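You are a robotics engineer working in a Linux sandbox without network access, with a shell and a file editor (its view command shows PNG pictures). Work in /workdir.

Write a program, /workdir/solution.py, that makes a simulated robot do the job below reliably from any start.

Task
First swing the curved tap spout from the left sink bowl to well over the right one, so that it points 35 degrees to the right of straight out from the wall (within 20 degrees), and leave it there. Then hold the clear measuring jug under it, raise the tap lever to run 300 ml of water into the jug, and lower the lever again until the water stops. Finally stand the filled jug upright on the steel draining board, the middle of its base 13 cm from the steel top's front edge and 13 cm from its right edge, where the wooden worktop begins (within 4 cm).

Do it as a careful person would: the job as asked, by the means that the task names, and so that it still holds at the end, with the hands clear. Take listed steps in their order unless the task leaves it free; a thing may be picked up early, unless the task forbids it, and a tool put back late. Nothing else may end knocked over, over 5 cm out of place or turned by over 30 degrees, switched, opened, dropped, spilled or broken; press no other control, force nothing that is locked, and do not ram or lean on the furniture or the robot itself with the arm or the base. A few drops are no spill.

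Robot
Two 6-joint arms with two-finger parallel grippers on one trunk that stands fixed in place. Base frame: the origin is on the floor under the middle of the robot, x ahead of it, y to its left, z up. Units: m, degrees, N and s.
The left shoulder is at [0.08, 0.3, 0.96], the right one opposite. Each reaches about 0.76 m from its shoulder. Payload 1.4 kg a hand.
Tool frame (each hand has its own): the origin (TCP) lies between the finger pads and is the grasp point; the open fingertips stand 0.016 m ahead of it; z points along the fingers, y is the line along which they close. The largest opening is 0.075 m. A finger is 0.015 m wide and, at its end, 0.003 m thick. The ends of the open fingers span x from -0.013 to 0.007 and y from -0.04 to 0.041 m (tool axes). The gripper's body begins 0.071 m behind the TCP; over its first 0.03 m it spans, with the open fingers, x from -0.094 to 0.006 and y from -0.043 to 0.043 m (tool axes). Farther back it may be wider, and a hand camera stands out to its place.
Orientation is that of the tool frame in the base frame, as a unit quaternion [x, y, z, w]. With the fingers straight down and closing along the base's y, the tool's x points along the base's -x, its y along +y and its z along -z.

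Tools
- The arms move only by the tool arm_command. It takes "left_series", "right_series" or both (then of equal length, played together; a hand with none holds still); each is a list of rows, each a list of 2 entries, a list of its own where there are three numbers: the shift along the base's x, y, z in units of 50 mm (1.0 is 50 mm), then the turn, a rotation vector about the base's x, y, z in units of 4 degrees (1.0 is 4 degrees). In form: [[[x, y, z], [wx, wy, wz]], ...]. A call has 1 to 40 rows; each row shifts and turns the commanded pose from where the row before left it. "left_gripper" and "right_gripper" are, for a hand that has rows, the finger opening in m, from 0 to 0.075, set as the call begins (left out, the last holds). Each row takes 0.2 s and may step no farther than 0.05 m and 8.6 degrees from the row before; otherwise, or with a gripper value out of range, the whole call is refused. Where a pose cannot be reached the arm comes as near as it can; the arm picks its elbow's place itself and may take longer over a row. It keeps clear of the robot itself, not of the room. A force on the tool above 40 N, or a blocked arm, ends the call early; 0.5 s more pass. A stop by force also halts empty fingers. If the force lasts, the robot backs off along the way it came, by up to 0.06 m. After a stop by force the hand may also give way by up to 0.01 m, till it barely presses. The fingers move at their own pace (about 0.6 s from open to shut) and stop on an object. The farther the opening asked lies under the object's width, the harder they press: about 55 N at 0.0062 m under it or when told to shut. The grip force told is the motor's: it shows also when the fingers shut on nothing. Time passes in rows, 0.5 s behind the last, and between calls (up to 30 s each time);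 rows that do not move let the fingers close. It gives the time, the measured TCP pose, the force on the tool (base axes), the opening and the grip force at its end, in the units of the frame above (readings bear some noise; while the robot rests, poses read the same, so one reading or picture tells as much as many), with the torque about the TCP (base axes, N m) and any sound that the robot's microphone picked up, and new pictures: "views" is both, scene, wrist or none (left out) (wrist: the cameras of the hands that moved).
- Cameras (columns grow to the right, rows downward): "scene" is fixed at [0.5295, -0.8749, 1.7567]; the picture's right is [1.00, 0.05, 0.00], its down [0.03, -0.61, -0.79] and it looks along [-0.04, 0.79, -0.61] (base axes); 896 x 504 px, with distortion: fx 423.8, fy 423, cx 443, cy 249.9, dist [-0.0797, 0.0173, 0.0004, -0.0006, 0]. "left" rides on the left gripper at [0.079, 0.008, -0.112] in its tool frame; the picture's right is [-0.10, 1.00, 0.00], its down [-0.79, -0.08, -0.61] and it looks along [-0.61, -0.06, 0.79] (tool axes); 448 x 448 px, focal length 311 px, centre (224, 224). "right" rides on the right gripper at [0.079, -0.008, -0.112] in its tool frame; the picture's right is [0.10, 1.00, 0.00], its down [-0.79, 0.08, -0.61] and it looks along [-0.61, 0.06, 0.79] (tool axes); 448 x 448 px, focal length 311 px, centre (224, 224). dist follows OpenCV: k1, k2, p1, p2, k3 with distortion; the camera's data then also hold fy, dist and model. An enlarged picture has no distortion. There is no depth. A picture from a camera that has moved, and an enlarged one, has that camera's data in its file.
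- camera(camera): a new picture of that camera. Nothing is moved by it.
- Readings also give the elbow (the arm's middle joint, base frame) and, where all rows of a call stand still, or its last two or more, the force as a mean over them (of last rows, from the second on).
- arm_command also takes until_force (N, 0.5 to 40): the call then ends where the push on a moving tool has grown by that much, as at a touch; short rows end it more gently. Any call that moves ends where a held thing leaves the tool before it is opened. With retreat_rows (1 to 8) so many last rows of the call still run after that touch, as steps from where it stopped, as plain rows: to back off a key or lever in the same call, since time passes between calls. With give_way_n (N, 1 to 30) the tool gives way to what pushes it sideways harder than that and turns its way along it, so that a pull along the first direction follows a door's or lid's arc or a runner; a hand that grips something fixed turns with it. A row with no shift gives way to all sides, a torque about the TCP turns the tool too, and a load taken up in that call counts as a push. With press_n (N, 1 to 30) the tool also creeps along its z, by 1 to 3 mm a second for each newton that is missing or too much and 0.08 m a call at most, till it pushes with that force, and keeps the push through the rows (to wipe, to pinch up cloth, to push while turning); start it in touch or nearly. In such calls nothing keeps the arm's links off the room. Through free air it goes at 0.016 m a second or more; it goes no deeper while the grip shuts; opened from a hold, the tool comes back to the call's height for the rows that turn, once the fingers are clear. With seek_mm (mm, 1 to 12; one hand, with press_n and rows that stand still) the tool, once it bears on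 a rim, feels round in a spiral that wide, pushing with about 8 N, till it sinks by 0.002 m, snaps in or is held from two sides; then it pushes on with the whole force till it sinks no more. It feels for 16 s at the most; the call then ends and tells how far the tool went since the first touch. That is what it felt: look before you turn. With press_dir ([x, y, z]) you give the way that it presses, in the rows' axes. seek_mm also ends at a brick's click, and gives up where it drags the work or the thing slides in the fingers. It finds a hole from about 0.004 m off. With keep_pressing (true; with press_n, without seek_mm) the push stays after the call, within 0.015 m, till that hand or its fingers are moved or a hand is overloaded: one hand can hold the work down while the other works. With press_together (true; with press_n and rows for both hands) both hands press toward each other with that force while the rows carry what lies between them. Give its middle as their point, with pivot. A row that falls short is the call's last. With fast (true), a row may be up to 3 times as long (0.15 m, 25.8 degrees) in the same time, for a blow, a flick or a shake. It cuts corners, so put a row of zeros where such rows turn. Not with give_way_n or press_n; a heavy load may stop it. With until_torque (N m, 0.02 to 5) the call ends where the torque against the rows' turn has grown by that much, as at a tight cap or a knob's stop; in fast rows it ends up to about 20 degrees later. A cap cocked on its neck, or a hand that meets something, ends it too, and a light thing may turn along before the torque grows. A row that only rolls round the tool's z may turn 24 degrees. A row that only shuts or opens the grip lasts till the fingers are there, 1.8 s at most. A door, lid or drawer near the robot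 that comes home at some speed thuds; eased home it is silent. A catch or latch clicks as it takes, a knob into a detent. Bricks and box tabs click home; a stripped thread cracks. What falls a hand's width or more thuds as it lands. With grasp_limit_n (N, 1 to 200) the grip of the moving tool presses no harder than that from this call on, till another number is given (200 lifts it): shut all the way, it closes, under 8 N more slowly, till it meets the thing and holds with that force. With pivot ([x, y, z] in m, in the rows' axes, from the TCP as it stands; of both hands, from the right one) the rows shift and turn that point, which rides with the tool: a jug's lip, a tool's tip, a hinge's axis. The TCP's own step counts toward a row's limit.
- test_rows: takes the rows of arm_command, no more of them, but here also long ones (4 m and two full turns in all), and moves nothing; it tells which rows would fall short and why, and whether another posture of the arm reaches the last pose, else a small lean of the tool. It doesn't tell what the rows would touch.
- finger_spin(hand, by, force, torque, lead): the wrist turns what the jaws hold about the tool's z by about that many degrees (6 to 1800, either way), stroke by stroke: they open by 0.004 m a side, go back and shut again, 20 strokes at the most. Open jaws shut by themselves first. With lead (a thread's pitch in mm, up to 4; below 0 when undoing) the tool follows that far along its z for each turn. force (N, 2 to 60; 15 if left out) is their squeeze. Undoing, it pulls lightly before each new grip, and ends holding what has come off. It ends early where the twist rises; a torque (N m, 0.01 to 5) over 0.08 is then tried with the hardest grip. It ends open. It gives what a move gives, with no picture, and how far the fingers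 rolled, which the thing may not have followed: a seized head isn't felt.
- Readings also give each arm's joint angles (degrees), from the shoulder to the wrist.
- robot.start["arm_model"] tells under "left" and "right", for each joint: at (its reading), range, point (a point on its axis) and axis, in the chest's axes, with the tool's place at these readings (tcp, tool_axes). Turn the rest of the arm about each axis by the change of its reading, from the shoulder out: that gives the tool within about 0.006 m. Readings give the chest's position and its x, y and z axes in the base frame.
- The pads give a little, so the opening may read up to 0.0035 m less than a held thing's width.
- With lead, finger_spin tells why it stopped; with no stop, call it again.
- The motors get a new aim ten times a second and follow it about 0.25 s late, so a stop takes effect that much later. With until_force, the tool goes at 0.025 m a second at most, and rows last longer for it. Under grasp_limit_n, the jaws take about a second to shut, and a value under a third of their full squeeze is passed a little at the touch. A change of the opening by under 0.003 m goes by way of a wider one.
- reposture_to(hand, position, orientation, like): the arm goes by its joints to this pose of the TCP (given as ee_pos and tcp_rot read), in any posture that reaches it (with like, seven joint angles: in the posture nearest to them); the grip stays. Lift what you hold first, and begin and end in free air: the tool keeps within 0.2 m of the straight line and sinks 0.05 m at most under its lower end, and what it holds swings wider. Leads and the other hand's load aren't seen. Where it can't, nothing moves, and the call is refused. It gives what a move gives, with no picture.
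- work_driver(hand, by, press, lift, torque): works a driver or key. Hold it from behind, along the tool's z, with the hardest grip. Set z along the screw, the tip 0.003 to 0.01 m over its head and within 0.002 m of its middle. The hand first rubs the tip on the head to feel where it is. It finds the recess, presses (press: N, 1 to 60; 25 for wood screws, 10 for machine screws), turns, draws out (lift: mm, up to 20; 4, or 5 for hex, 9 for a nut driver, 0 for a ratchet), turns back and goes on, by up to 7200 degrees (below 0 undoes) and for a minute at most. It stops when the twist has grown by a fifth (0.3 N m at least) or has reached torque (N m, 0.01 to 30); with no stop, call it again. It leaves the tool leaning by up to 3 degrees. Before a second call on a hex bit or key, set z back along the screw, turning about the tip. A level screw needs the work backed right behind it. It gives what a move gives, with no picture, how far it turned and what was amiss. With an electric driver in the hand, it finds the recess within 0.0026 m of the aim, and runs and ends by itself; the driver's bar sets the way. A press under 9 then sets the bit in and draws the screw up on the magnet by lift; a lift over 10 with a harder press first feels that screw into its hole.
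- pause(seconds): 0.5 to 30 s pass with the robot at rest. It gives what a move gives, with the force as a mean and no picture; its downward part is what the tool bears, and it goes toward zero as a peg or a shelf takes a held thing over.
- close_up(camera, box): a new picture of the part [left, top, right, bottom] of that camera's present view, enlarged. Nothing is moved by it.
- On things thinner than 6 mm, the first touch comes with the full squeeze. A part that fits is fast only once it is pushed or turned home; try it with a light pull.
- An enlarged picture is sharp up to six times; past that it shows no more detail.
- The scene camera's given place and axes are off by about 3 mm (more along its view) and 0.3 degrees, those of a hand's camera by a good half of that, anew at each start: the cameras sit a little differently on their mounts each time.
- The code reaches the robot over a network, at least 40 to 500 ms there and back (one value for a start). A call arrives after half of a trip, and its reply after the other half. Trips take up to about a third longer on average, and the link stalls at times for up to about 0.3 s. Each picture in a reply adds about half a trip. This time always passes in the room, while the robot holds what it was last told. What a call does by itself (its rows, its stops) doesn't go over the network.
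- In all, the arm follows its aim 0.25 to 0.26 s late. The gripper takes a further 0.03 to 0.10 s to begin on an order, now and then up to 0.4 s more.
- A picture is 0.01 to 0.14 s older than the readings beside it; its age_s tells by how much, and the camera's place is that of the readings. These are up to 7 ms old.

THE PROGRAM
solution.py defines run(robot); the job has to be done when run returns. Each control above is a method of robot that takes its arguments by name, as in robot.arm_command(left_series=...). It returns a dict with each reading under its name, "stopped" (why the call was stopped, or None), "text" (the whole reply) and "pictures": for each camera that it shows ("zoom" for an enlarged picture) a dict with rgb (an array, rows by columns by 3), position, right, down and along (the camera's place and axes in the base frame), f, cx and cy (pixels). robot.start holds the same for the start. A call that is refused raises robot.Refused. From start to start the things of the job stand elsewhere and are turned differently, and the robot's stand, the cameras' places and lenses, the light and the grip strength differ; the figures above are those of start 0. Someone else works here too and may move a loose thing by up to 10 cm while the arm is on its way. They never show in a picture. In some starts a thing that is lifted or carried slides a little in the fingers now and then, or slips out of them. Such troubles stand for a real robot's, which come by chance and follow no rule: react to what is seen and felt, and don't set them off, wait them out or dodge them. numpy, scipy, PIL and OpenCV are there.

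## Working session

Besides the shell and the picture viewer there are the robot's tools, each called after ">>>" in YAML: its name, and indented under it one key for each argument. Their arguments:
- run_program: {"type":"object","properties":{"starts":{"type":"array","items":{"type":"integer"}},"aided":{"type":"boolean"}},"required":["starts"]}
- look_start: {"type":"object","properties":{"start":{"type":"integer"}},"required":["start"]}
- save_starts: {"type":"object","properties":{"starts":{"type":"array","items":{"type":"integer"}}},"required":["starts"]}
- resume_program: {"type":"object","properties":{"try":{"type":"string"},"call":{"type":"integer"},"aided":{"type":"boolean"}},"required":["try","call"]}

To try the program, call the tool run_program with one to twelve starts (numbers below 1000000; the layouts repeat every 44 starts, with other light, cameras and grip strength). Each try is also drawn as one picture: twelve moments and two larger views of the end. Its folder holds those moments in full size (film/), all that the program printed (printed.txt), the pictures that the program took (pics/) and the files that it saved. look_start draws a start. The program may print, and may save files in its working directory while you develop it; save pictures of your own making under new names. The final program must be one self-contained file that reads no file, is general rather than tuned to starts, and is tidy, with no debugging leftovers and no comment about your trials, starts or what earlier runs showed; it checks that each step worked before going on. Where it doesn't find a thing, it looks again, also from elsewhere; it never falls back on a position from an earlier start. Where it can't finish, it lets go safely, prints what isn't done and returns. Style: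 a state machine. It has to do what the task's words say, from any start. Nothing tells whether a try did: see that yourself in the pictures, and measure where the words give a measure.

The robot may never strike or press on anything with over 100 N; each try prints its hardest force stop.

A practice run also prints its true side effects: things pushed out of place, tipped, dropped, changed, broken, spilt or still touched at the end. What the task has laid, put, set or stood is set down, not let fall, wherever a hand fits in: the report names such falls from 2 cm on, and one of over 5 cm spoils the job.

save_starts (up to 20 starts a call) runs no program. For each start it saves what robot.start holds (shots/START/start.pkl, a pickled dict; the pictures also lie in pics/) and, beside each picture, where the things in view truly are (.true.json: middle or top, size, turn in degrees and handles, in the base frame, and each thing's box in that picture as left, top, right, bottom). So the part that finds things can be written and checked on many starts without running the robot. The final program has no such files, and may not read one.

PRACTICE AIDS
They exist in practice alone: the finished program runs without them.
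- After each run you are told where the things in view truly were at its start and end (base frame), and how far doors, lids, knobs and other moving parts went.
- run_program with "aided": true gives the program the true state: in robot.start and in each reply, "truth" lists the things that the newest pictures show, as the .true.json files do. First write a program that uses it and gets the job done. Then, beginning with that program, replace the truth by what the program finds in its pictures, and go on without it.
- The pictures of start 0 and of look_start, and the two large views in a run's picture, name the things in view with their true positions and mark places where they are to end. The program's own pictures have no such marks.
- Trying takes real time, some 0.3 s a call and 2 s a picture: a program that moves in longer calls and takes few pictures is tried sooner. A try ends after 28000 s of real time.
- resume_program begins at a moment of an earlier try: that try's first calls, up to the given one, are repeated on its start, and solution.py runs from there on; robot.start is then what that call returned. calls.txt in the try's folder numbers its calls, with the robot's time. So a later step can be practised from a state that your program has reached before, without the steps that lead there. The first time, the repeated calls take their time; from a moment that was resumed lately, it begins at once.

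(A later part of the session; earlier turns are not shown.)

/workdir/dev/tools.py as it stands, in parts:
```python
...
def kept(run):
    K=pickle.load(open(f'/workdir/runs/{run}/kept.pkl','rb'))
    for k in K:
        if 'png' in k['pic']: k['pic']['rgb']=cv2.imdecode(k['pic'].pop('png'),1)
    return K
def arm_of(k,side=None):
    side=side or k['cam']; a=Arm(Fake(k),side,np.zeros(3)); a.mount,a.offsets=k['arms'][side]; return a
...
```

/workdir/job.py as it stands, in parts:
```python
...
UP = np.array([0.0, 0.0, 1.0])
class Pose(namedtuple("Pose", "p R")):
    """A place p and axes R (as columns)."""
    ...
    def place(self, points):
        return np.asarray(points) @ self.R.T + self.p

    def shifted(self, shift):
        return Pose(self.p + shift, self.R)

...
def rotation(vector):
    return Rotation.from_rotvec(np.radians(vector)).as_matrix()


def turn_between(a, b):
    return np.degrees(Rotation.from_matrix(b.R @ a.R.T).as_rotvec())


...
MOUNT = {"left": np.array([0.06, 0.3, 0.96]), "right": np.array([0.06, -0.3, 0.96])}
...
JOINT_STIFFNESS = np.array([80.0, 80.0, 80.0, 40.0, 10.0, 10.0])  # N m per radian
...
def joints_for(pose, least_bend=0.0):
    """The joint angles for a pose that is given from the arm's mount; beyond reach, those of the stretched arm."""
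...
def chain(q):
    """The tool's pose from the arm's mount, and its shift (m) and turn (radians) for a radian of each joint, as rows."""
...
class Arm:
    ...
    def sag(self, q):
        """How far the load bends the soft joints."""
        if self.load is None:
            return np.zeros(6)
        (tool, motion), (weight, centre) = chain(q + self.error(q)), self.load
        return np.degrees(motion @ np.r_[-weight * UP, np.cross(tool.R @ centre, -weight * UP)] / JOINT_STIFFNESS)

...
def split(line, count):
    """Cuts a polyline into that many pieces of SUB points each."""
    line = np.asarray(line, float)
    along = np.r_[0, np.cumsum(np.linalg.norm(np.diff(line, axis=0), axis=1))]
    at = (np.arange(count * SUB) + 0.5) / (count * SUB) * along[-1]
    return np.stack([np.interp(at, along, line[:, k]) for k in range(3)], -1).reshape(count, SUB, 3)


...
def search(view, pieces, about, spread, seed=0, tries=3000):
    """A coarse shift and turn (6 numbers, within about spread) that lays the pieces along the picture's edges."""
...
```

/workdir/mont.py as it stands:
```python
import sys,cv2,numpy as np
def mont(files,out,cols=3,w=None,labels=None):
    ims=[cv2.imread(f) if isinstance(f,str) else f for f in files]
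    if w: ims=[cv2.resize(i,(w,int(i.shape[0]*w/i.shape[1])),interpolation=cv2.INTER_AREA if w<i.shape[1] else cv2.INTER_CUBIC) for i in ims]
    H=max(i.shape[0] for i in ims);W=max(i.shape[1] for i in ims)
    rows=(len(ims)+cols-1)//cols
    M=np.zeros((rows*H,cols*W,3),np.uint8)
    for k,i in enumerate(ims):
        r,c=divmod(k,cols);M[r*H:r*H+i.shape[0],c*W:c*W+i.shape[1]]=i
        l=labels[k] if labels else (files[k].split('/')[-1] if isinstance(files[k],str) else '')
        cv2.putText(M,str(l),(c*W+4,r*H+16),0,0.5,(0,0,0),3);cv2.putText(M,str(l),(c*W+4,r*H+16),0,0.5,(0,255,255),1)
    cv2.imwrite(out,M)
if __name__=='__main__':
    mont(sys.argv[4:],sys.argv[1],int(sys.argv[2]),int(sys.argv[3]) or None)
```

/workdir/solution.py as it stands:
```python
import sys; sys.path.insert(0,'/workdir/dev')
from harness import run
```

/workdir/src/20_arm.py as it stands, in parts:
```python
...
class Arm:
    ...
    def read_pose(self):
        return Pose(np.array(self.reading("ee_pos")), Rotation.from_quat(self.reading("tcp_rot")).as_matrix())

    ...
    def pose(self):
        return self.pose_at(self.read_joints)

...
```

```bash
cd /workdir && grep -h "blocked" runs/*/log.txt | cut -c1-900 | head -20; ls runs/023_start5; grep -n "" runs/023_start5/calls.txt | sed -n 58,66p | cut -c1-300
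```

```text
#54 t=137.1 grip_lever/glide l at=[0.006 0.061 0.986] err=[ -3   2 -30] rot=[-0.5  3.8 -0.2] F=[8.8, 0.7, -1.7] gap=0.0501 stopped in row 9 (left hand): the arm was blocked; the commanded pose is now the measured one {'stopped in row 9 (left hand)': 'the arm was blocked; the commanded pose is now the measured one'}
#55 t=139.0 grip_lever/settle l at=[0.008 0.061 0.991] err=[ -1   1 -25] rot=[-0.3  2.6 -0.2] F=[5.4, 0.7, -2.3] gap=0.0501 stopped in row 3 (left hand): the arm was blocked; the commanded pose is now the measured one {'stopped in row 3 (left hand)': 'the arm was blocked; the commanded pose is now the measured one'}
#56 t=140.8 grip_lever/settle l at=[0.003 0.06  1.066] err=[ 2  2 50] rot=[ 0.7 -5.4 -0.2] F=[1.8, 0.2, 1.5] gap=0.0501 stopped in row 3 (left hand): the arm was blocked; the commanded pose is now the measured one {'stopped in row 3 (left hand)': 'the arm was blocked; the commanded pose is now the measured one'}
#57 t=142.9 grip_lever/set_grip l at=[0.002 0.06  1.08 ] err=[ 1  0 14] rot=[ 0.4 -2.3 -0. ] F=[6.8, 0.6, 0.1] gap=0.0 stopped in row 3 (left hand): the arm was blocked; the commanded pose is now the measured one {'stopped in row 3 (left hand)': 'the arm was blocked; the commanded pose is now the measured one'}
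#58 t=145.1 leave_lever/set_grip l at=[0.003 0.061 1.075] err=[-1  0 -6] rot=[-0.1  1.1 -0. ] F=[-0.3, -0.2, 0.2] gap=0.05 stopped in row 3 (left hand): the arm was blocked; the commanded pose is now the measured one {'stopped in row 3 (left hand)': 'the arm was blocked; the commanded pose is now the measured one'}
#59 t=148.3 leave_lever/glide l at=[-0.072  0.063  1.131] err=[  4  13 104] rot=[  4.8 -16.1   1.2] F=[-9.9, -1.4, -1.4] gap=0.05 stopped in row 10 (left hand): the arm was blocked (hand on something outside); the commanded pose is now the measured one {'stopped in row 10 (left hand)': 'the arm was blocked (hand on something outside); the commanded pose is now the measured one'}
#61 t=154.1 leave_lever/glide l at=[-0.233  0.034  1.056] err=[ -3   1 -48] rot=[-1.2  6.2  0.3] F=[-5.0, -0.3, -4.0] gap=0.05 stopped in row 10 (left hand): the arm was blocked; the commanded pose is now the measured one {'stopped in row 10 (left hand)': 'the arm was blocked; the commanded pose is now the measured one'}
#68 t=168.3 grip_lever/glide l at=[0.008 0.061 0.994] err=[  0   2 -22] rot=[-0.2  2.4  0. ] F=[1.9, -0.4, -3.0] gap=0.05 stopped in row 9 (left hand): the arm was blocked; the commanded pose is now the measured one {'left hand out of reach, approached as far as the arm can': 'row 9 (row 9: the arm is stretched; short by 0.003 m and 0.0 degrees)', 'stopped in row 9 (left hand)': 'the arm was blocked; the commanded pose is now the measured one'}
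#69 t=170.1 grip_lever/settle l at=[0.008 0.061 0.993] err=[ -1   2 -23] rot=[-0.2  2.7  0.1] F=[1.5, 1.0, -1.9] gap=0.05 stopped in row 3 (left hand): the arm was blocked; the commanded pose is now the measured one {'stopped in row 3 (left hand)': 'the arm was blocked; the commanded pose is now the measured one'}
#70 t=172.0 grip_lever/settle l at=[0.005 0.06  1.018] err=[0 1 2] rot=[0.  0.2 0. ] F=[4.5, 0.4, 1.5] gap=0.05 stopped in row 3 (left hand): the arm was blocked; the commanded pose is now the measured one {'stopped in row 3 (left hand)': 'the arm was blocked; the commanded pose is now the measured one'}
#71 t=174.0 grip_lever/set_grip l at=[0.004 0.061 1.046] err=[ 2  1 28] rot=[ 0.4 -3.6  0. ] F=[7.2, 1.1, -0.3] gap=0.0 stopped in row 3 (left hand): the arm was blocked; the commanded pose is now the measured one {'stopped in row 3 (left hand)': 'the arm was blocked; the commanded pose is now the measured one'}
#73 t=178.9 leave_lever/glide l at=[-0.071  0.063  1.09 ] err=[ 0 13 62] rot=[ 3.7 -8.5  0.9] F=[-10.4, -1.1, -1.2] gap=0.0503 stopped in row 9 (left hand): the arm was blocked; the commanded pose is now the measured one {'stopped in row 9 (left hand)': 'the arm was blocked; the commanded pose is now the measured one'}
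#82 t=198.5 grip_lever/glide l at=[0.005 0.059 0.97 ] err=[ -5   0 -46] rot=[-1.1  5.6 -0.1] F=[5.3, 0.9, -1.9] gap=0.0503 stopped in row 9 (left hand): the arm was blocked; the commanded pose is now the measured one {'stopped in row 9 (left hand)': 'the arm was blocked; the commanded pose is now the measured one'}
#83 t=200.5 grip_lever/settle l at=[-0.001  0.059  1.092] err=[ 0  1 75] rot=[ 0.7 -8.1 -0.2] F=[-2.2, -1.2, 2.3] gap=0.0503 stopped in row 4 (left hand): the arm was blocked; the commanded pose is now the measured one {'stopped in row 4 (left hand)': 'the arm was blocked; the commanded pose is now the measured one'}
#85 t=204.0 leave_lever/set_grip l at=[0.008 0.061 1.   ] err=[  0   1 -87] rot=[-1.1  9.1  0.1] F=[3.4, 0.8, -4.1] gap=0.05 stopped in row 3 (left hand): the arm was blocked; the commanded pose is now the measured one {'stopped in row 3 (left hand)': 'the arm was blocked; the commanded pose is now the measured one'}
#86 t=207.0 leave_lever/glide l at=[-0.073  0.05   1.084] err=[-2 -1 56] rot=[ 0.6 -7.1 -0.2] F=[-13.9, -2.1, -1.3] gap=0.05 stopped in row 9 (left hand): the arm was blocked; the commanded pose is now the measured one {'stopped in row 9 (left hand)': 'the arm was blocked; the commanded pose is now the measured one'}
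#95 t=224.6 grip_lever/glide l at=[0.001 0.06  0.937] err=[ -6   1 -35] rot=[-0.1  4.1 -0.1] F=[3.0, 0.7, -4.1] gap=0.05 stopped in row 9 (left hand): the arm was blocked; the commanded pose is now the measured one {'left hand out of reach, approached as far as the arm can': 'row 9 (row 9: the arm is stretched; short by 0.032 m and 4.0 degrees)', 'stopped in row 9 (left hand)': 'the arm was blocked; the commanded pose is now the measured one'}
#96 t=226.4 grip_lever/set_grip l at=[0.001 0.06  1.027] err=[ 9  1 89] rot=[ 1.1 -9.5  0.1] F=[-4.0, -0.8, 3.2] gap=0.0 stopped in row 3 (left hand): the arm was blocked; the commanded pose is now the measured one {'stopped in row 3 (left hand)': 'the arm was blocked; the commanded pose is now the measured one'}
#81 t=211.3 grip_lever/glide l at=[-0.001  0.058  1.001] err=[  1  -1 -15] rot=[-0.5  1.9  0.1] F=[8.5, 1.2, 0.4] gap=0.0498 stopped in row 26 (left hand): the arm was blocked; the commanded pose is now the measured one {'stopped in row 26 (left hand)': 'the arm was blocked; the commanded pose is now the measured one'}
#111 t=278.4 grip_lever/glide l at=[-0.003  0.062  1.009] err=[-1  4 -7] rot=[ 0.1  1.3 -0.1] F=[11.3, 0.6, 0.7] gap=0.0503 stopped in row 26 (left hand): the arm was blocked; the commanded pose is now the measured one {'stopped in row 26 (left hand)': 'the arm was blocked; the commanded pose is now the measured one'}
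calls.txt
film
film.png
kept.pkl
log.txt
pics
printed.txt
solution.py
58:58 149.1 s camera
59:59 150.1 s close_up
60:60 155.1 s arm_command
61:61 157.5 s arm_command
62:62 159.4 s arm_command
63:63 161.8 s arm_command
```

```bash
cd /workdir && cat > dev/exp_block.py <<'EOF'
import sys; sys.path.insert(0,'/workdir')
from job import *
np.set_printoptions(suppress=True,linewidth=200,precision=1)
def run(robot):
    r=robot.start
    def P(r): return Pose(np.array(r['right_ee_pos']),Rotation.from_quat(r['right_tcp_rot']).as_matrix()).shifted(-MOUNT['right'])
    p=P(r); aim=Pose(p.p-np.array([-15,-8,-66])/1000,rotation([4.9,-10,-0.1])@p.R)
    told=joints_for(aim); print('told',told,'read',joints_for(p),r['right_joint angles'])
    for i in range(16):
        new=told+np.array([0,0,0,-1.0,0,0]) if i<10 else told+np.array([0,-1.0,0,0,0,0])
        a,b=chain(told)[0],chain(new)[0]
        r=robot.arm_command(right_series=[[((b.p-a.p)/0.05).tolist(),(turn_between(a,b)/4).tolist()]])
        told=new; p=P(r)
        print(i,'dq',joints_for(p)-told,'err',1000*(p.p-b.p),r['right_joint angles'],r['stopped'],[k for k in r if 'reach' in k])
        if r['stopped']: break
EOF
cp dev/exp_block.py solution.py; grep -E "sink|TRUE" runs/023_start{5,16,2,3,15}/log.txt | grep sink | grep ">" | cut -c1-100
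```

```text
runs/023_start5/log.txt:     > sink 0.28 [0.781 0.082 0.   ]
runs/023_start16/log.txt:     > sink 0.25 [ 0.784  0.115 -0.003]
runs/023_start2/log.txt:     > sink 0.28 [0.784 0.079 0.002]
runs/023_start3/log.txt:     > sink 0.28 [ 0.795  0.083 -0.002]
runs/023_start15/log.txt:     > sink 0.32 [ 0.79   0.331 -0.003]
```

>>> resume_program:
  try: "023_start5"
  call: 61

```text
start 5: the program ran to its end; ended at 159 s after 3 calls; force stops 0; side effects: tap lever is still touched; jug is still touched; picture: runs/024_start5/film.png
truly, at the start (base frame, m): tap spout middle [0.753, 0.114, 1.173], turned to -45.0 degrees (shut 35.0, open -45.0); measuring jug middle [0.44, -0.419, 0.969], turned 137.0 degrees; steel draining board top [0.515, -0.42, 0.897], turned -90.0 degrees; power button middle [0.331, -0.614, 0.79], slid to -0.0 (shut 0.0, open 0.002)
truly, at the end (base frame, m): tap spout middle [0.747, 0.048, 1.173], turned to 34.2 degrees (shut 35.0, open -45.0); measuring jug middle [0.618, -0.038, 0.884], turned -155.0 degrees; steel draining board top [0.515, -0.42, 0.897], turned -90.0 degrees; tap mixer knob middle [0.79, 0.143, 0.96], turned to -1.6 degrees (shut 0.0, open 60.0); dish soap bottle middle [0.895, 0.074, 0.984], turned -52.0 degrees; bottle cap middle [0.895, 0.074, 1.064], turned -52.0 degrees; dish soap bottle middle [0.863, 0.014, 0.987], turned -43.0 degrees; bottle cap middle [0.863, 0.014, 1.07], turned -43.0 degrees; sponge cloth middle [0.797, -0.321, 0.899]; scouring sponge middle [0.857, -0.297, 0.924]
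truly, parts that move: tap spout turns from 35 (shut) to -45 (open) degrees: -45 at the start, -45 to 34.2 on the way, 34.2 at the end; power button slides from 0 (shut) to 2 (open) mm: -0 at the start, -0 to -0 on the way, -0 at the end; tap lever turns from 0 (shut) to 32 (open) degrees: 0 at the start, 0 to 19.2 on the way, 0 at the end; tap mixer knob turns from 0 (shut) to 60 (open) degrees: 0 at the start, -1.7 to 0 on the way, -1.6 at the end
told [ 26.8  26.6  95.5 -12.3  -3.1  -3.2] read [26.7 30.9 95.5 -5.5 -2.9 -3.2] [26.7, 30.9, 0.0, 95.5, -5.5, 92.9, -3.2]
0 dq [-0.   4.2  0.2  7.1  0.   0. ] err [-15.5  -8.1 -67.1] [26.7, 30.8, 0.0, 95.5, -6.1, 92.9, -3.2] None []
1 dq [-0.2  4.3  0.1  7.6  0.2 -0.1] err [-15.6  -9.2 -69.8] [26.6, 30.9, 0.0, 95.5, -6.6, 92.9, -3.3] None []
2 dq [-0.2  4.5  0.1 10.9  0.5 -0.1] err [-23.5 -12.3 -83.2] [26.6, 31.1, 0.0, 95.5, -4.4, 92.7, -3.2] stopped in row 1 (right hand): the arm was blocked; the commanded pose is now the measured one []
```

```bash
cd /workdir && cat > dev/exp_block.py <<'EOF'
import sys; sys.path.insert(0,'/workdir')
from job import *
np.set_printoptions(suppress=True,linewidth=200,precision=1)
exec(open('/workdir/dev/plan.txt').read())
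def run(robot):
    r=robot.start
    def P(r): return Pose(np.array(r['right_ee_pos']),Rotation.from_quat(r['right_tcp_rot']).as_matrix()).shifted(-MOUNT['right'])
    p=P(r); aim=Pose(p.p-np.array([-15,-8,-66])/1000,rotation([4.9,-10,-0.1])@p.R)
    told=joints_for(aim); print('told',told,'read',joints_for(p))
    for i,(dq,n) in enumerate(PLAN):
        qs=[told+k*np.array(dq) for k in range(n+1)]; ps=[chain(q)[0] for q in qs]; t=r['t']
        r=robot.arm_command(right_series=[[((b.p-a.p)/0.05).tolist(),(turn_between(a,b)/4).tolist()] for a,b in zip(ps,ps[1:])])
        told=qs[-1]; p=P(r)
        print(i,dq,n,'dt',round(r['t']-t,1),'dq',joints_for(p)-told,'err',1000*(p.p-ps[-1].p),joints_for(p),r['stopped'],[k for k in r if 'reach' in k])
        if r['stopped']: break
EOF
cp dev/exp_block.py solution.py; echo "PLAN=[([0,0,1,-1,0,0],10),([0,0,-1,1,0,0],10),([0,0,0.3,-0.3,0,0],10),([0,0,-1,1,0,0],3),([0,0,0,-1,0,0],6)]" > dev/plan.txt
```

```text
(no output)
```

>>> resume_program:
  try: "023_start5"
  call: 61

```text
start 5: the program ran to its end; ended at 168 s after 5 calls; force stops 0; side effects: tap lever is still touched; jug is still touched; picture: runs/025_start5/film.png
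truly, at the start (base frame, m): tap spout middle [0.753, 0.114, 1.173], turned to -45.0 degrees (shut 35.0, open -45.0); measuring jug middle [0.44, -0.419, 0.969], turned 137.0 degrees; steel draining board top [0.515, -0.42, 0.897], turned -90.0 degrees; power button middle [0.331, -0.614, 0.79], slid to -0.0 (shut 0.0, open 0.002)
truly, at the end (base frame, m): tap spout middle [0.747, 0.048, 1.173], turned to 34.2 degrees (shut 35.0, open -45.0); measuring jug middle [0.634, -0.031, 0.91], turned -155.0 degrees; steel draining board top [0.515, -0.42, 0.897], turned -90.0 degrees; tap lever middle [0.791, 0.137, 1.007], turned to -0.0 degrees (shut 0.0, open 32.0); tap mixer knob middle [0.79, 0.143, 0.96], turned to -1.5 degrees (shut 0.0, open 60.0); dish soap bottle middle [0.895, 0.074, 0.984], turned -52.0 degrees; bottle cap middle [0.895, 0.074, 1.064], turned -52.0 degrees; dish soap bottle middle [0.863, 0.014, 0.987], turned -43.0 degrees; bottle cap middle [0.863, 0.014, 1.07], turned -43.0 degrees; sponge cloth middle [0.797, -0.321, 0.899]; scouring sponge middle [0.857, -0.297, 0.924]
truly, parts that move: tap spout turns from 35 (shut) to -45 (open) degrees: -45 at the start, -45 to 34.2 on the way, 34.2 at the end; power button slides from 0 (shut) to 2 (open) mm: -0 at the start, -0 to -0 on the way, -0 at the end; tap lever turns from 0 (shut) to 32 (open) degrees: 0.1 at the start, 0 to 0.1 on the way, -0 at the end; tap mixer knob turns from 0 (shut) to 60 (open) degrees: -1.6 at the start, -1.6 to -1.5 on the way, -1.5 at the end
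told [ 26.8  26.6  95.5 -12.3  -3.1  -3.2] read [26.7 30.9 95.5 -5.5 -2.9 -3.2]
0 [0, 0, 1, -1, 0, 0] 10 dt 2.7 dq [-0.1  1.1 -3.5  7.7  0.1  0.1] err [ -2.2  -2.1 -12.2] [ 26.7  27.7 102.  -14.6  -3.   -3.1] None []
1 [0, 0, -1, 1, 0, 0] 10 dt 2.8 dq [-0.3  4.   0.3  6.4  0.3  0. ] err [-14.2  -8.9 -63.3] [26.5 30.5 95.7 -5.9 -2.8 -3.2] None []
2 [0, 0, 0.3, -0.3, 0, 0] 10 dt 2.7 dq [-0.2  3.9 -1.9  8.5  0.3 -0. ] err [-11.3  -7.2 -53.3] [26.6 30.5 96.6 -6.8 -2.8 -3.2] None []
3 [0, 0, -1, 1, 0, 0] 3 dt 1.4 dq [-0.2  3.9  0.5  6.4  0.2  0. ] err [-15.2  -8.9 -64.1] [26.6 30.5 96.  -5.9 -2.9 -3.2] None []
4 [0, 0, 0, -1, 0, 0] 6 dt 1.9 dq [-0.3  4.1  0.   8.4  0.2 -0.1] err [-13.7  -9.5 -71.6] [26.5 30.7 95.5 -9.9 -3.  -3.3] None []
```

```bash
cd /workdir && grep -hE " r at=" runs/0{17,22,23}_start*/log.txt | python3 -c "
import sys,re,numpy as np
rows=[]
for l in sys.stdin:
    m=re.search(r'err=\[(.*?)\] rot=\[(.*?)\]',l); e=np.array(m[1].split(),float); r=np.array(m[2].split(),float)
    rows.append((np.linalg.norm(e),np.linalg.norm(r),re.sub(' +',' ',l.strip())[:170]))
rows.sort(reverse=True)
for r in rows[:24]: print(round(r[0]),round(r[1],1),r[2])
"
```

```text
195 30.2 #117 t=273.9 hold_under_spout/carry/settle r at=[-0.211 -0.165 0.87 ] err=[ -37 -28 -189] rot=[-19.6 23. 0.4] F=[-4.4, -4.0, -5.7] gap=0.0184 stopped in row 3 (right hand
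148 21.8 #131 t=321.4 leave_spout/carry/glide r at=[-0.253 -0.198 0.926] err=[ -23 -21 -145] rot=[-14.2 16.5 -0.1] F=[0.1, -0.3, -4.6] gap=0.0184 stopped in row 9 (right hand): th
125 21.8 #62 t=159.4 fill/carry/settle r at=[-0.21 -0.133 0.929] err=[ -33 -16 -119] rot=[-9.6 19.6 0.2] F=[0.1, 0.5, -2.7] gap=0.0187 stopped in row 3 (right hand): the arm was b
125 21.3 #86 t=242.6 fill/carry/settle r at=[-0.206 -0.139 0.93 ] err=[ -33 -16 -119] rot=[-10.1 18.8 0.4] F=[-0.1, -0.7, -2.0] gap=0.0183 stopped in row 3 (right hand): the arm w
122 17.3 #123 t=293.2 hold_under_spout/carry/glide r at=[-0.202 -0.158 0.89 ] err=[ -17 -15 -120] rot=[-11.1 13.3 -0.2] F=[-2.4, -1.7, -5.7] gap=0.0184 stopped in row 14 (right ha
110 17.7 #121 t=286.4 hold_under_spout/carry/glide r at=[-0.204 -0.159 0.903] err=[ -20 -16 -107] rot=[-11.7 13.3 -0.1] F=[-0.5, -0.1, -5.6] gap=0.0184 stopped in row 8 (right han
108 16.4 #116 t=272.1 hold_under_spout/carry/settle r at=[-0.193 -0.149 0.938] err=[ -16 -11 -106] rot=[-10.6 12.5 0.3] F=[-10.1, -9.7, -5.2] gap=0.0184
105 15.6 #127 t=307.2 hold_under_spout/carry/glide r at=[-0.198 -0.155 0.918] err=[ -15 -13 -103] rot=[-10.2 11.8 0.4] F=[-1.5, -0.8, -7.9] gap=0.0184 stopped in row 11 (right han
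104 15.4 #129 t=317.3 leave_spout/carry/glide r at=[-0.239 -0.185 0.969] err=[ -8 -7 -103] rot=[-10.1 11.6 0.2] F=[0.6, 0.3, -4.1] gap=0.0184 stopped in row 25 (right hand): the a
97 11.4 #125 t=299.2 hold_under_spout/carry/glide r at=[-0.191 -0.147 0.926] err=[ -5 -3 -97] rot=[-7. 9. -0.4] F=[7.9, 7.2, -8.6] gap=0.0184 {'right hand out of reach, approache
89 14.0 #115 t=270.4 hold_under_spout/carry/glide r at=[-0.204 -0.159 0.914] err=[-19 -16 -85] rot=[-9.1 10.6 0.2] F=[-4.1, -2.5, -6.0] gap=0.0184
86 13.7 #105 t=271.6 leave_spout/carry/settle r at=[-0.24 -0.187 1.003] err=[-10 -11 -85] rot=[-8.6 10.6 -0.1] F=[6.6, 4.7, -3.5] gap=0.0185
85 12.9 #106 t=272.7 leave_spout/carry/settle r at=[-0.235 -0.184 1.017] err=[ -8 -9 -84] rot=[-8.2 10. -0.1] F=[0.0, -0.6, -5.6] gap=0.0185
84 9.6 #133 t=326.1 leave_spout/carry/glide r at=[-0.232 -0.178 0.989] err=[ 1 1 -84] rot=[-5.8 7.7 -0.2] F=[-8.7, -7.5, -10.2] gap=0.0184
83 12.8 #86 t=232.0 fill/carry/settle r at=[-0.192 -0.152 0.947] err=[-14 -10 -81] rot=[-8.3 9.8 0.1] F=[-4.5, -3.8, -6.3] gap=0.0185
82 11.6 #86 t=201.7 hold_under_spout/carry/glide r at=[-0.203 -0.158 0.909] err=[-15 -12 -80] rot=[-7.5 8.9 -0. ] F=[-8.0, -6.3, -6.1] gap=0.0184
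82 12.1 #87 t=203.2 hold_under_spout/carry/settle r at=[-0.193 -0.151 0.945] err=[-11 -8 -81] rot=[-7.6 9.4 -0.1] F=[-0.8, -1.4, -5.8] gap=0.0184
80 9.0 #119 t=280.0 hold_under_spout/carry/glide r at=[-0.188 -0.147 0.932] err=[ -3 -4 -80] rot=[-5.6 7.1 -0.3] F=[-8.2, -6.5, -7.1] gap=0.0184 {'right hand out of reach, appro
80 12.9 #68 t=179.7 hold_under_spout/carry/settle r at=[-0.179 -0.124 0.979] err=[-18 -9 -77] rot=[-6.1 11.4 0. ] F=[2.2, 1.9, -5.1] gap=0.0186
79 8.9 #134 t=327.7 leave_spout/carry/settle r at=[-0.233 -0.181 1.039] err=[ 8 7 -78] rot=[-5. 7.3 -0.2] F=[8.3, 6.8, -3.9] gap=0.0184
78 12.5 #67 t=178.4 hold_under_spout/carry/settle r at=[-0.181 -0.126 0.974] err=[-19 -9 -75] rot=[-5.9 11. 0.3] F=[-1.0, 0.0, -6.8] gap=0.0186
78 11.7 #77 t=216.0 fill/carry/settle r at=[-0.191 -0.15 0.949] err=[-13 -10 -76] rot=[-7.5 9. -0.1] F=[-9.7, -8.7, -6.0] gap=0.0185
75 11.9 #85 t=230.5 fill/carry/glide r at=[-0.199 -0.154 0.936] err=[-15 -10 -73] rot=[-7.7 9.1 0.2] F=[-8.0, -7.0, -4.8] gap=0.0185
75 12.3 #83 t=222.1 fill/carry/settle r at=[-0.186 -0.123 0.972] err=[-15 -9 -73] rot=[-5.1 11.2 -0.3] F=[3.9, 2.4, -6.4] gap=0.0186
```

```bash
cd /workdir && cat > dev/exp_block.py <<'EOF'
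import sys; sys.path.insert(0,'/workdir')
from job import *
np.set_printoptions(suppress=True,linewidth=200,precision=1)
exec(open('/workdir/dev/plan.txt').read())
def run(robot):
    r=robot.start
    def P(r): return Pose(np.array(r['right_ee_pos']),Rotation.from_quat(r['right_tcp_rot']).as_matrix()).shifted(-MOUNT['right'])
    p=P(r); aim=Pose(p.p-np.array([-15,-8,-66])/1000,rotation([4.9,-10,-0.1])@p.R)
    base=told=joints_for(aim)
    def go(qs):
        ps=[chain(q)[0] for q in qs]
        return robot.arm_command(right_series=[[((b.p-a.p)/0.05).tolist(),(turn_between(a,b)/4).tolist()] for a,b in zip(ps,ps[1:])])
    for name,rows in PLAN:
        qs=told+np.cumsum([[0]*6]+[[a,b,c,d,0,0] for a,b,c,d in rows],0); t=r['t']; before=joints_for(P(r))
        r=go(qs); told=qs[-1]
        print(name,'dt',round(r['t']-t,1),'e0',(before-qs[0])[1:4],'e1',(joints_for(P(r))-told)[1:4],(r['stopped'] or '')[:17])
        if r['stopped']:
            a=joints_for(P(r)); r=robot.pause(seconds=2); b=joints_for(P(r)); print('   before',before[1:4],'at reply',a[1:4],'after pause',b[1:4]); break
EOF
cp dev/exp_block.py solution.py; cat > dev/plan.txt <<'EOF'
J=lambda d,n=1,j1=0:[[j1,0,0,d]]*n
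PLAN=[('2/row',J(-2,4)),('back',J(2,4)),('j1 then 3/row',J(0,3,1)+J(-3,3,1)),('back',J(1.5,6,-1)),('3/row',J(-3,3)),('back',J(3,3)),('step3',J(-3)),('back',J(3)),('step2',J(-2)),('step1',J(-1)),('step1',J(-1)),('step1',J(-1))]
EOF
```

```text
(no output)
```

>>> resume_program:
  try: "023_start5"
  call: 61

```text
start 5: the program ran to its end; ended at 164 s after 4 calls; force stops 0; side effects: tap lever is still touched; jug is still touched; picture: runs/026_start5/film.png
truly, at the start (base frame, m): tap spout middle [0.753, 0.114, 1.173], turned to -45.0 degrees (shut 35.0, open -45.0); measuring jug middle [0.44, -0.419, 0.969], turned 137.0 degrees; steel draining board top [0.515, -0.42, 0.897], turned -90.0 degrees; power button middle [0.331, -0.614, 0.79], slid to -0.0 (shut 0.0, open 0.002)
truly, at the end (base frame, m): tap spout middle [0.747, 0.048, 1.173], turned to 34.2 degrees (shut 35.0, open -45.0); measuring jug middle [0.608, -0.005, 0.891], turned -153.0 degrees; steel draining board top [0.515, -0.42, 0.897], turned -90.0 degrees; tap lever middle [0.791, 0.137, 1.007], turned to -0.0 degrees (shut 0.0, open 32.0); tap mixer knob middle [0.79, 0.143, 0.96], turned to -1.6 degrees (shut 0.0, open 60.0); dish soap bottle middle [0.895, 0.074, 0.984], turned -52.0 degrees; bottle cap middle [0.895, 0.074, 1.064], turned -52.0 degrees; dish soap bottle middle [0.863, 0.014, 0.987], turned -43.0 degrees; bottle cap middle [0.863, 0.014, 1.07], turned -43.0 degrees; sponge cloth middle [0.797, -0.321, 0.899]; scouring sponge middle [0.857, -0.297, 0.924]
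truly, parts that move: tap spout turns from 35 (shut) to -45 (open) degrees: -45 at the start, -45 to 34.2 on the way, 34.2 at the end; power button slides from 0 (shut) to 2 (open) mm: -0 at the start, -0 to -0 on the way, -0 at the end; tap lever turns from 0 (shut) to 32 (open) degrees: 0.1 at the start, 0 to 0.1 on the way, -0 at the end; tap mixer knob turns from 0 (shut) to 60 (open) degrees: -1.6 at the start, -1.6 to -1.6 on the way, -1.6 at the end
2/row dt 1.5 e0 [4.3 0.1 6.8] e1 [4.2 0.1 8.2] 
back dt 1.6 e0 [4.2 0.1 8.2] e1 [4.3 0.  6.2] 
j1 then 3/row dt 2.4 e0 [4.3 0.  6.2] e1 [ 4.6 -0.  14.9] stopped in row 6 
   before [30.8 95.5 -6. ] at reply [31.2 95.4 -6.4] after pause [31.1 95.7 -6.7]
```

```bash
cd /workdir && python3 - <<'EOF'
s=open('dev/exp_block.py').read()
s=s.replace("; break\n","""
            for d,n in (0,5),(0,5),(-1,6),(1,6),(1,4):
                q=joints_for(P(r)); r=go([q+[0,0,0,d*k,0,0] for k in range(n+1)]); print('   ',d,n,joints_for(P(r))[1:4],(r['stopped'] or '')[:17])
            break
""")
open('dev/exp_block.py','w').write(s)
EOF
cp dev/exp_block.py solution.py; cat > dev/plan.txt <<'EOF'
J=lambda d,n=1,j1=0:[[j1,0,0,d]]*n
PLAN=[('step2',J(-2)),('step1',J(-1)),('step1',J(-1)),('step1',J(-1))]
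EOF
grep -E "under|water|dosed" runs/023_start15/log.txt | grep ">" | head -20
```

```text
     > under [-3. -1. -5.] 0.02793698293835571
     > dosed 86 1.0
     > water 89.0 0.62 expected 86
     > dosed 215 1.03
     > water 234.0 0.61 expected 221
     > dosed 268 1.08
     > water 299.0 0.39 expected 291
     > water 299.0 0.38 expected 291
     > dosed 280 1.08
     > water 319.0 0.36 expected 304
     > water 317.0 0.37 expected 304
     > water 318.0 0.35 expected 304
     > water 319.0 0.36 expected 304
```

>>> resume_program:
  try: "023_start5"
  call: 61

```text
start 5: the program ran to its end; ended at 171 s after 9 calls; force stops 0; side effects: tap lever is still touched; jug is still touched; picture: runs/027_start5/film.png
truly, at the start (base frame, m): tap spout middle [0.753, 0.114, 1.173], turned to -45.0 degrees (shut 35.0, open -45.0); measuring jug middle [0.44, -0.419, 0.969], turned 137.0 degrees; steel draining board top [0.515, -0.42, 0.897], turned -90.0 degrees; power button middle [0.331, -0.614, 0.79], slid to -0.0 (shut 0.0, open 0.002)
truly, at the end (base frame, m): tap spout middle [0.747, 0.048, 1.173], turned to 34.2 degrees (shut 35.0, open -45.0); measuring jug middle [0.614, -0.04, 0.88], turned -155.0 degrees; steel draining board top [0.515, -0.42, 0.897], turned -90.0 degrees; tap lever middle [0.791, 0.137, 1.007], turned to -0.0 degrees (shut 0.0, open 32.0); tap mixer knob middle [0.79, 0.143, 0.96], turned to -1.6 degrees (shut 0.0, open 60.0); dish soap bottle middle [0.895, 0.074, 0.984], turned -52.0 degrees; bottle cap middle [0.895, 0.074, 1.064], turned -52.0 degrees; dish soap bottle middle [0.863, 0.014, 0.987], turned -43.0 degrees; bottle cap middle [0.863, 0.014, 1.07], turned -43.0 degrees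; sponge cloth middle [0.797, -0.321, 0.899]; scouring sponge middle [0.857, -0.297, 0.924]
truly, parts that move: tap spout turns from 35 (shut) to -45 (open) degrees: -45 at the start, -45 to 34.2 on the way, 34.2 at the end; power button slides from 0 (shut) to 2 (open) mm: -0 at the start, -0 to -0 on the way, -0 at the end; tap lever turns from 0 (shut) to 32 (open) degrees: 0.1 at the start, 0 to 0.1 on the way, -0 at the end; tap mixer knob turns from 0 (shut) to 60 (open) degrees: -1.6 at the start, -1.6 to -1.6 on the way, -1.6 at the end
step2 dt 0.9 e0 [4.3 0.1 6.8] e1 [4.2 0.  7.2] 
step1 dt 1.0 e0 [4.2 0.  7.2] e1 [ 4.3 -0.2  8.1] 
step1 dt 1.4 e0 [ 4.3 -0.2  8.1] e1 [ 4.5  0.1 11.6] stopped in row 1 
   before [30.9 95.3 -7.1] at reply [31.1 95.6 -4.7] after pause [31.1 95.6 -4.7]
    0 5 [31.1 95.6 -4.7] 
    0 5 [31.1 95.6 -4.7] 
    -1 6 [31.2 95.5 -5. ] 
    1 6 [31.  95.6 -4.8] 
    1 4 [30.9 95.9 -3.5]
```

View /workdir/runs/027_start5/film.png

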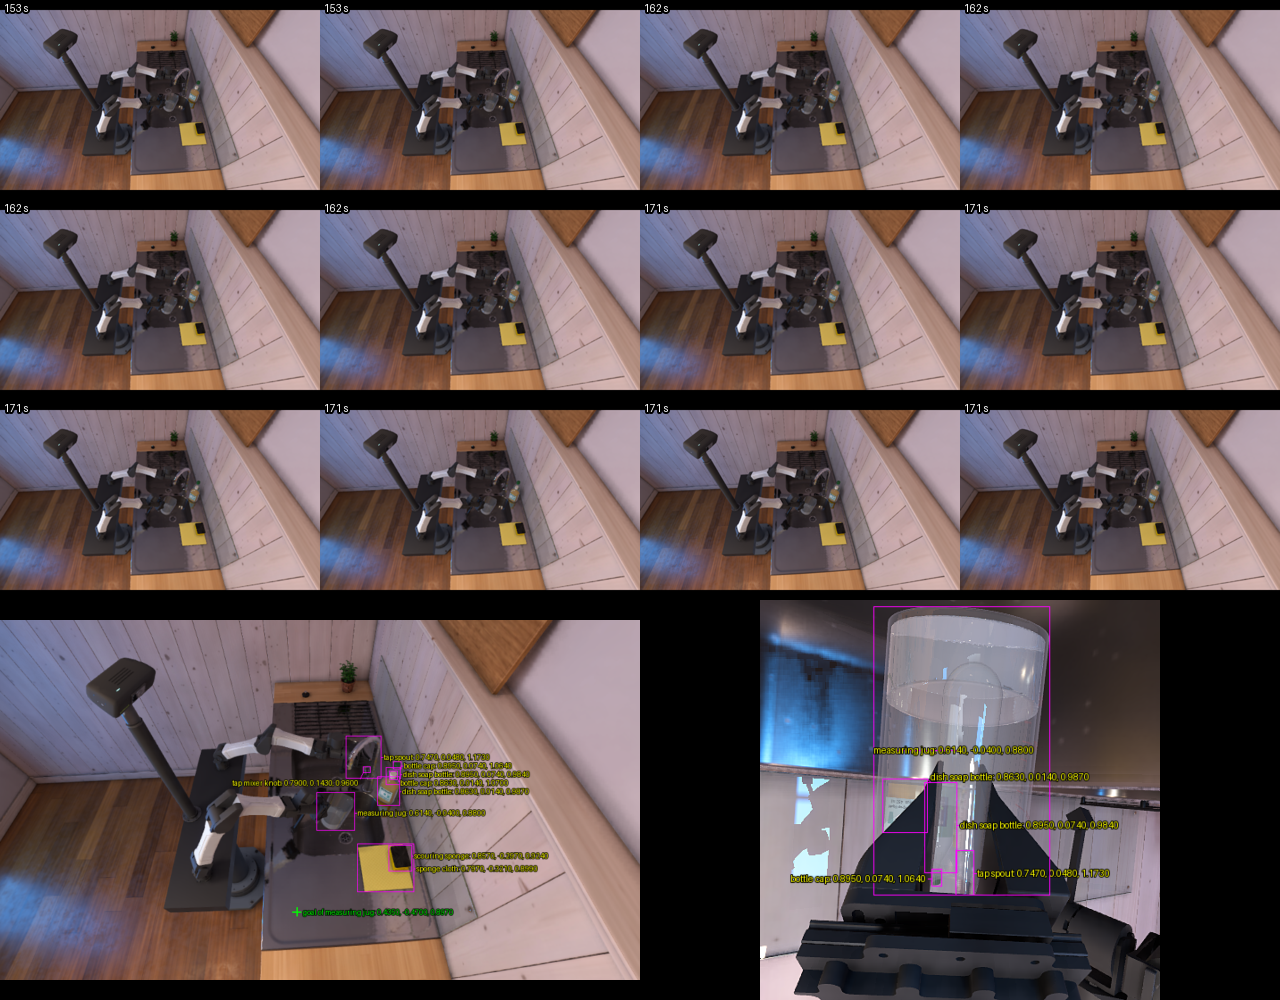

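```bash
cd /workdir && cat > t38.py <<'EOF'
import sys; sys.path.insert(0,'dev')
from tools import *
K=kept('023_start5')
for k in K:
    if k['n']>=35 and k['cam']=='right' and not k['zoom']:
        a=arm_of(k); print(k['n'],k['read']['right_joint angles'],k['read']['right_ee_pos'],a.pose.p.round(3),a.offsets.round(1),k['truth']['measuring jug']['centre'])
EOF
python3 t38.py; cat runs/027_start5/calls.txt | tail -14; sed -n 55,64p runs/023_start5/calls.txt
```

```text
35 [26.4, 29.4, 0.0, 90.8, -8.9, 91.7, -4.1] [0.6004, -0.0406, 0.9904] [-0.189 -0.122  0.979] [-0.1 -0.3  0.1  2.8  1.6  3.9] [0.651, -0.019, 0.96]
38 [26.5, 28.9, 0.0, 94.6, -16.1, 93.0, -3.8] [0.6028, -0.0425, 0.9924] [-0.186 -0.124  0.979] [-0.1 -0.2  0.1  2.8  1.6  3.8] [0.656, -0.022, 0.964]
52 [26.6, 28.8, 0.0, 94.8, -14.2, 93.0, -3.5] [0.598, -0.0432, 0.9849] [-0.191 -0.125  0.97 ] [-0.1 -0.1  0.1  2.9  1.7  3.7] [0.65, -0.025, 0.955]
58 [26.6, 28.7, 0.0, 95.9, -17.4, 92.8, -3.5] [0.6002, -0.0413, 0.9892] [-0.189 -0.123  0.975] [-0.1 -0.1  0.1  2.9  1.7  3.7] [0.653, -0.022, 0.96]
57 148.8 s pause
58 149.1 s camera
59 150.1 s close_up
60 155.1 s arm_command
61 155.9 s arm_command
62 156.8 s arm_command
63 157.8 s arm_command
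64 159.2 s arm_command
65 161.9 s pause
66 163.6 s arm_command
67 165.4 s arm_command
68 167.3 s arm_command
69 169.3 s arm_command
70 170.8 s arm_command
55 145.1 s arm_command
56 146.6 s arm_command
57 148.8 s pause
58 149.1 s camera
59 150.1 s close_up
60 155.1 s arm_command
61 157.5 s arm_command
62 159.4 s arm_command
63 161.8 s arm_command
```

```bash
cd /workdir && cat > t38.py <<'EOF'
import sys,re; sys.path.insert(0,'dev')
from tools import *
np.set_printoptions(precision=1)
for run in '023_start5','023_start16','023_start2','023_start3','023_start15':
    K=kept(run); L={}
    for l in open(f'runs/{run}/log.txt'):
        m=re.match(r'#(\d+) t=(\S+) (\S+) r at=.*err=\[(.*?)\] rot=\[(.*?)\]',l)
        if m: L[int(m[1])]=(np.array(m[4].split(),float)/1000,np.array(m[5].split(),float),m[3])
    print(run)
    for k in K:
        if k['cam']=='right' and not k['zoom'] and k['held'] is not None:
            n=max(i for i in L if i<=k['n'])
            if k['n']-n>2: continue
            a=arm_of(k); P=a.read_pose.shifted(-MOUNT['right']); e,r,tag=L[n]
            told=joints_for(Pose(P.p-e,rotation(-r)@P.R)); q=a.read_joints
            a.load=(1.0,k['held'].place(0.045*UP)); tau=np.radians(a.sag(q))*JOINT_STIFFNESS
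            print(' ',n,tag[-22:].ljust(22),'vol',k['volume'],'q',q[1:5],'err',(q-told)[1:5],'lever',(tau[1:4]*1000).round())
EOF
python3 t38.py
```

```text
023_start5
  27 take_jug/set_grip      vol 0.0 q [-18.4 142.6  -5.4 -45.1] err [-0.1  0.2  0.5 -0.4] lever [371. 444. 210.]
  29 take_jug/carry/glide   vol 0.0 q [-19.9 134.6   7.  -44.3] err [1.1 0.8 1.5 0.4] lever [369. 451. 204.]
  31 nder_spout/carry/glide vol 0.0 q [ 10.9 107.6  -6.3  -3.6] err [ 0.   0.9  2.4 -0.3] lever [570. 516. 272.]
  34 der_spout/carry/settle vol 0.0 q [29.4 90.8 -8.9 -1.7] err [-0.   1.1  3.2 -0.4] lever [653. 517. 274.]
  37 der_spout/carry/settle vol 0.0 q [ 28.9  94.6 -16.   -2.9] err [ 1.6 -0.3  3.7  0.4] lever [654. 520. 282.]
  50 fill/carry/glide       vol 0.0 q [ 28.7  95.  -14.4  -3. ] err [ 1.4  1.2  3.4 -0.4] lever [647. 514. 276.]
  56 fill/carry/settle      vol 100.0 q [ 28.7  95.9 -17.3  -2.8] err [2.6 0.7 7.  0.2] lever [653. 519. 283.]
023_start16
  52 take_jug/set_grip      vol 0.0 q [-13.7 139.3  -5.5 -41.2] err [-0.3  0.8 -0.1  0. ] lever [377. 429. 196.]
  54 take_jug/carry/glide   vol 0.0 q [-15.5 131.9   6.5 -40. ] err [0.5 1.4 1.  0.9] lever [377. 438. 193.]
  56 nder_spout/carry/glide vol 0.0 q [ 14.4 103.3  -4.4   2.9] err [-0.1  1.4  2.   0.2] lever [592. 516. 271.]
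  60 der_spout/carry/settle vol 0.0 q [34.  83.7 -6.   2.4] err [0.1 0.9 3.1 0.7] lever [680. 522. 276.]
  74 fill/carry/settle      vol 0.0 q [33.9 85.7 -8.9  2.9] err [2.2 0.5 4.7 0.1] lever [679. 522. 278.]
  80 fill/carry/settle      vol 100.0 q [ 33.6  88.8 -12.9   3.1] err [ 2.8  1.1  6.2 -0. ] lever [677. 522. 281.]
023_start2
  33 take_jug/set_grip      vol 0.0 q [  7.4 122.3 -12.7 -29.2] err [-0.4  0.3  0.8 -0.1] lever [498. 468. 241.]
  36 take_jug/carry/settle  vol 0.0 q [  5.3 114.4  -0.6 -28.4] err [1.1 1.2 2.4 0.6] lever [502. 481. 238.]
  38 nder_spout/carry/glide vol 0.0 q [ 11.9 108.   -4.2   1.1] err [ 0.   1.4  2.  -0.2] lever [568. 515. 272.]
  41 der_spout/carry/settle vol 0.0 q [31.  89.6 -5.6  2.1] err [-0.1  1.6  2.5 -0.1] lever [654. 518. 276.]
  54 fill/carry/glide       vol 0.0 q [31.1 89.4 -4.4  1.9] err [ 0.8  1.4  2.9 -0.1] lever [649. 513. 271.]
  60 fill/carry/settle      vol 91.0 q [31.1 90.4 -8.5  1.8] err [0.8 1.5 6.2 0.3] lever [656. 520. 279.]
  66 fill/carry/settle      vol 227.0 q [ 31.1  94.1 -14.2   2.4] err [2.5 1.5 7.5 0.2] lever [655. 519. 284.]
  80 ave_spout/carry/settle vol 301.0 q [ 12.2 111.8 -14.7   2. ] err [ 2.4  1.7  7.6 -0.2] lever [580. 525. 288.]
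  82 stand_jug/carry/glide  vol 301.0 q [-20.7 139.3   1.  -41.7] err [1.2 1.6 4.6 2.8] lever [356. 449. 205.]
023_start3
  51 take_jug/set_grip      vol 0.0 q [  2.9 126.2  -5.3 -38.3] err [-0.2  0.2  0.4  0. ] lever [440. 445. 216.]
  53 take_jug/carry/glide   vol 0.0 q [  1.1 118.9   6.8 -37.5] err [1.2 1.  1.4 0.6] lever [438. 451. 208.]
  55 nder_spout/carry/glide vol 0.0 q [ 15.9 101.9   1.7   0.7] err [ 0.4  0.7  2.2 -0.2] lever [568. 511. 266.]
  58 der_spout/carry/settle vol 0.0 q [35.  82.8 -0.2  2.5] err [0.  1.  2.1 0.1] lever [652. 514. 270.]
  71 fill/carry/glide       vol 0.0 q [35.3 82.5  2.2  2.2] err [1.5 0.6 3.4 0.3] lever [647. 507. 264.]
  77 fill/carry/settle      vol 91.0 q [35.1 85.  -2.8  2.2] err [3.1 0.5 6.3 0.2] lever [652. 513. 272.]
  83 fill/carry/settle      vol 216.0 q [34.1 87.8 -6.4  2.4] err [ 3.6  0.9  7.9 -0.2] lever [649. 514. 276.]
  96 ave_spout/carry/settle vol 302.0 q [ 14.7 109.  -10.2   2.8] err [3.1 0.7 7.8 0.3] lever [571. 518. 281.]
  98 stand_jug/carry/glide  vol 302.0 q [-18.4 139.1   0.6  42.4] err [ 1.   2.   4.2 -2.9] lever [353. 449. 205.]
023_start15
  44 take_jug/set_grip      vol 0.0 q [  6.5 120.    4.4  51.2] err [-0.4  0.   0.6  0.6] lever [419. 408. 175.]
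  46 take_jug/carry/glide   vol 0.0 q [  5.2 113.   15.6  50.6] err [ 1.1  0.8  1.5 -0.8] lever [418. 414. 169.]
  48 nder_spout/carry/glide vol 0.0 q [48.8 51.  19.1  3.5] err [0.2 0.9 1.9 0.7] lever [709. 524. 272.]
  51 der_spout/carry/settle vol 0.0 q [68.4 32.6 10.9  2. ] err [0.  0.9 2.2 0.1] lever [776. 540. 288.]
  65 fill/carry/settle      vol 0.0 q [67.6 34.8  9.2  3.1] err [1.4 2.3 2.9 0.1] lever [773. 539. 287.]
  71 fill/carry/settle      vol 89.0 q [68.2 33.7  9.4  2.6] err [1.8 0.6 7.  0.3] lever [776. 541. 289.]
  77 fill/carry/settle      vol 234.0 q [69.4 30.9 12.2  2.9] err [ 2.3  2.7  6.7 -0.2] lever [775. 538. 286.]
  86 fill/carry/settle      vol 234.0 q [67.8 34.8  9.8  2.8] err [ 3.2  1.   8.6 -0. ] lever [773. 538. 286.]
  106 ave_spout/carry/settle vol 234.0 q [46.7 57.8  8.8  3. ] err [3.8 1.4 7.7 0.2] lever [718. 535. 283.]
  108 stand_jug/carry/glide  vol 234.0 q [-24.4 139.1   9.4 -41.2] err [1.4 0.5 4.9 2.6] lever [326. 444. 195.]
```

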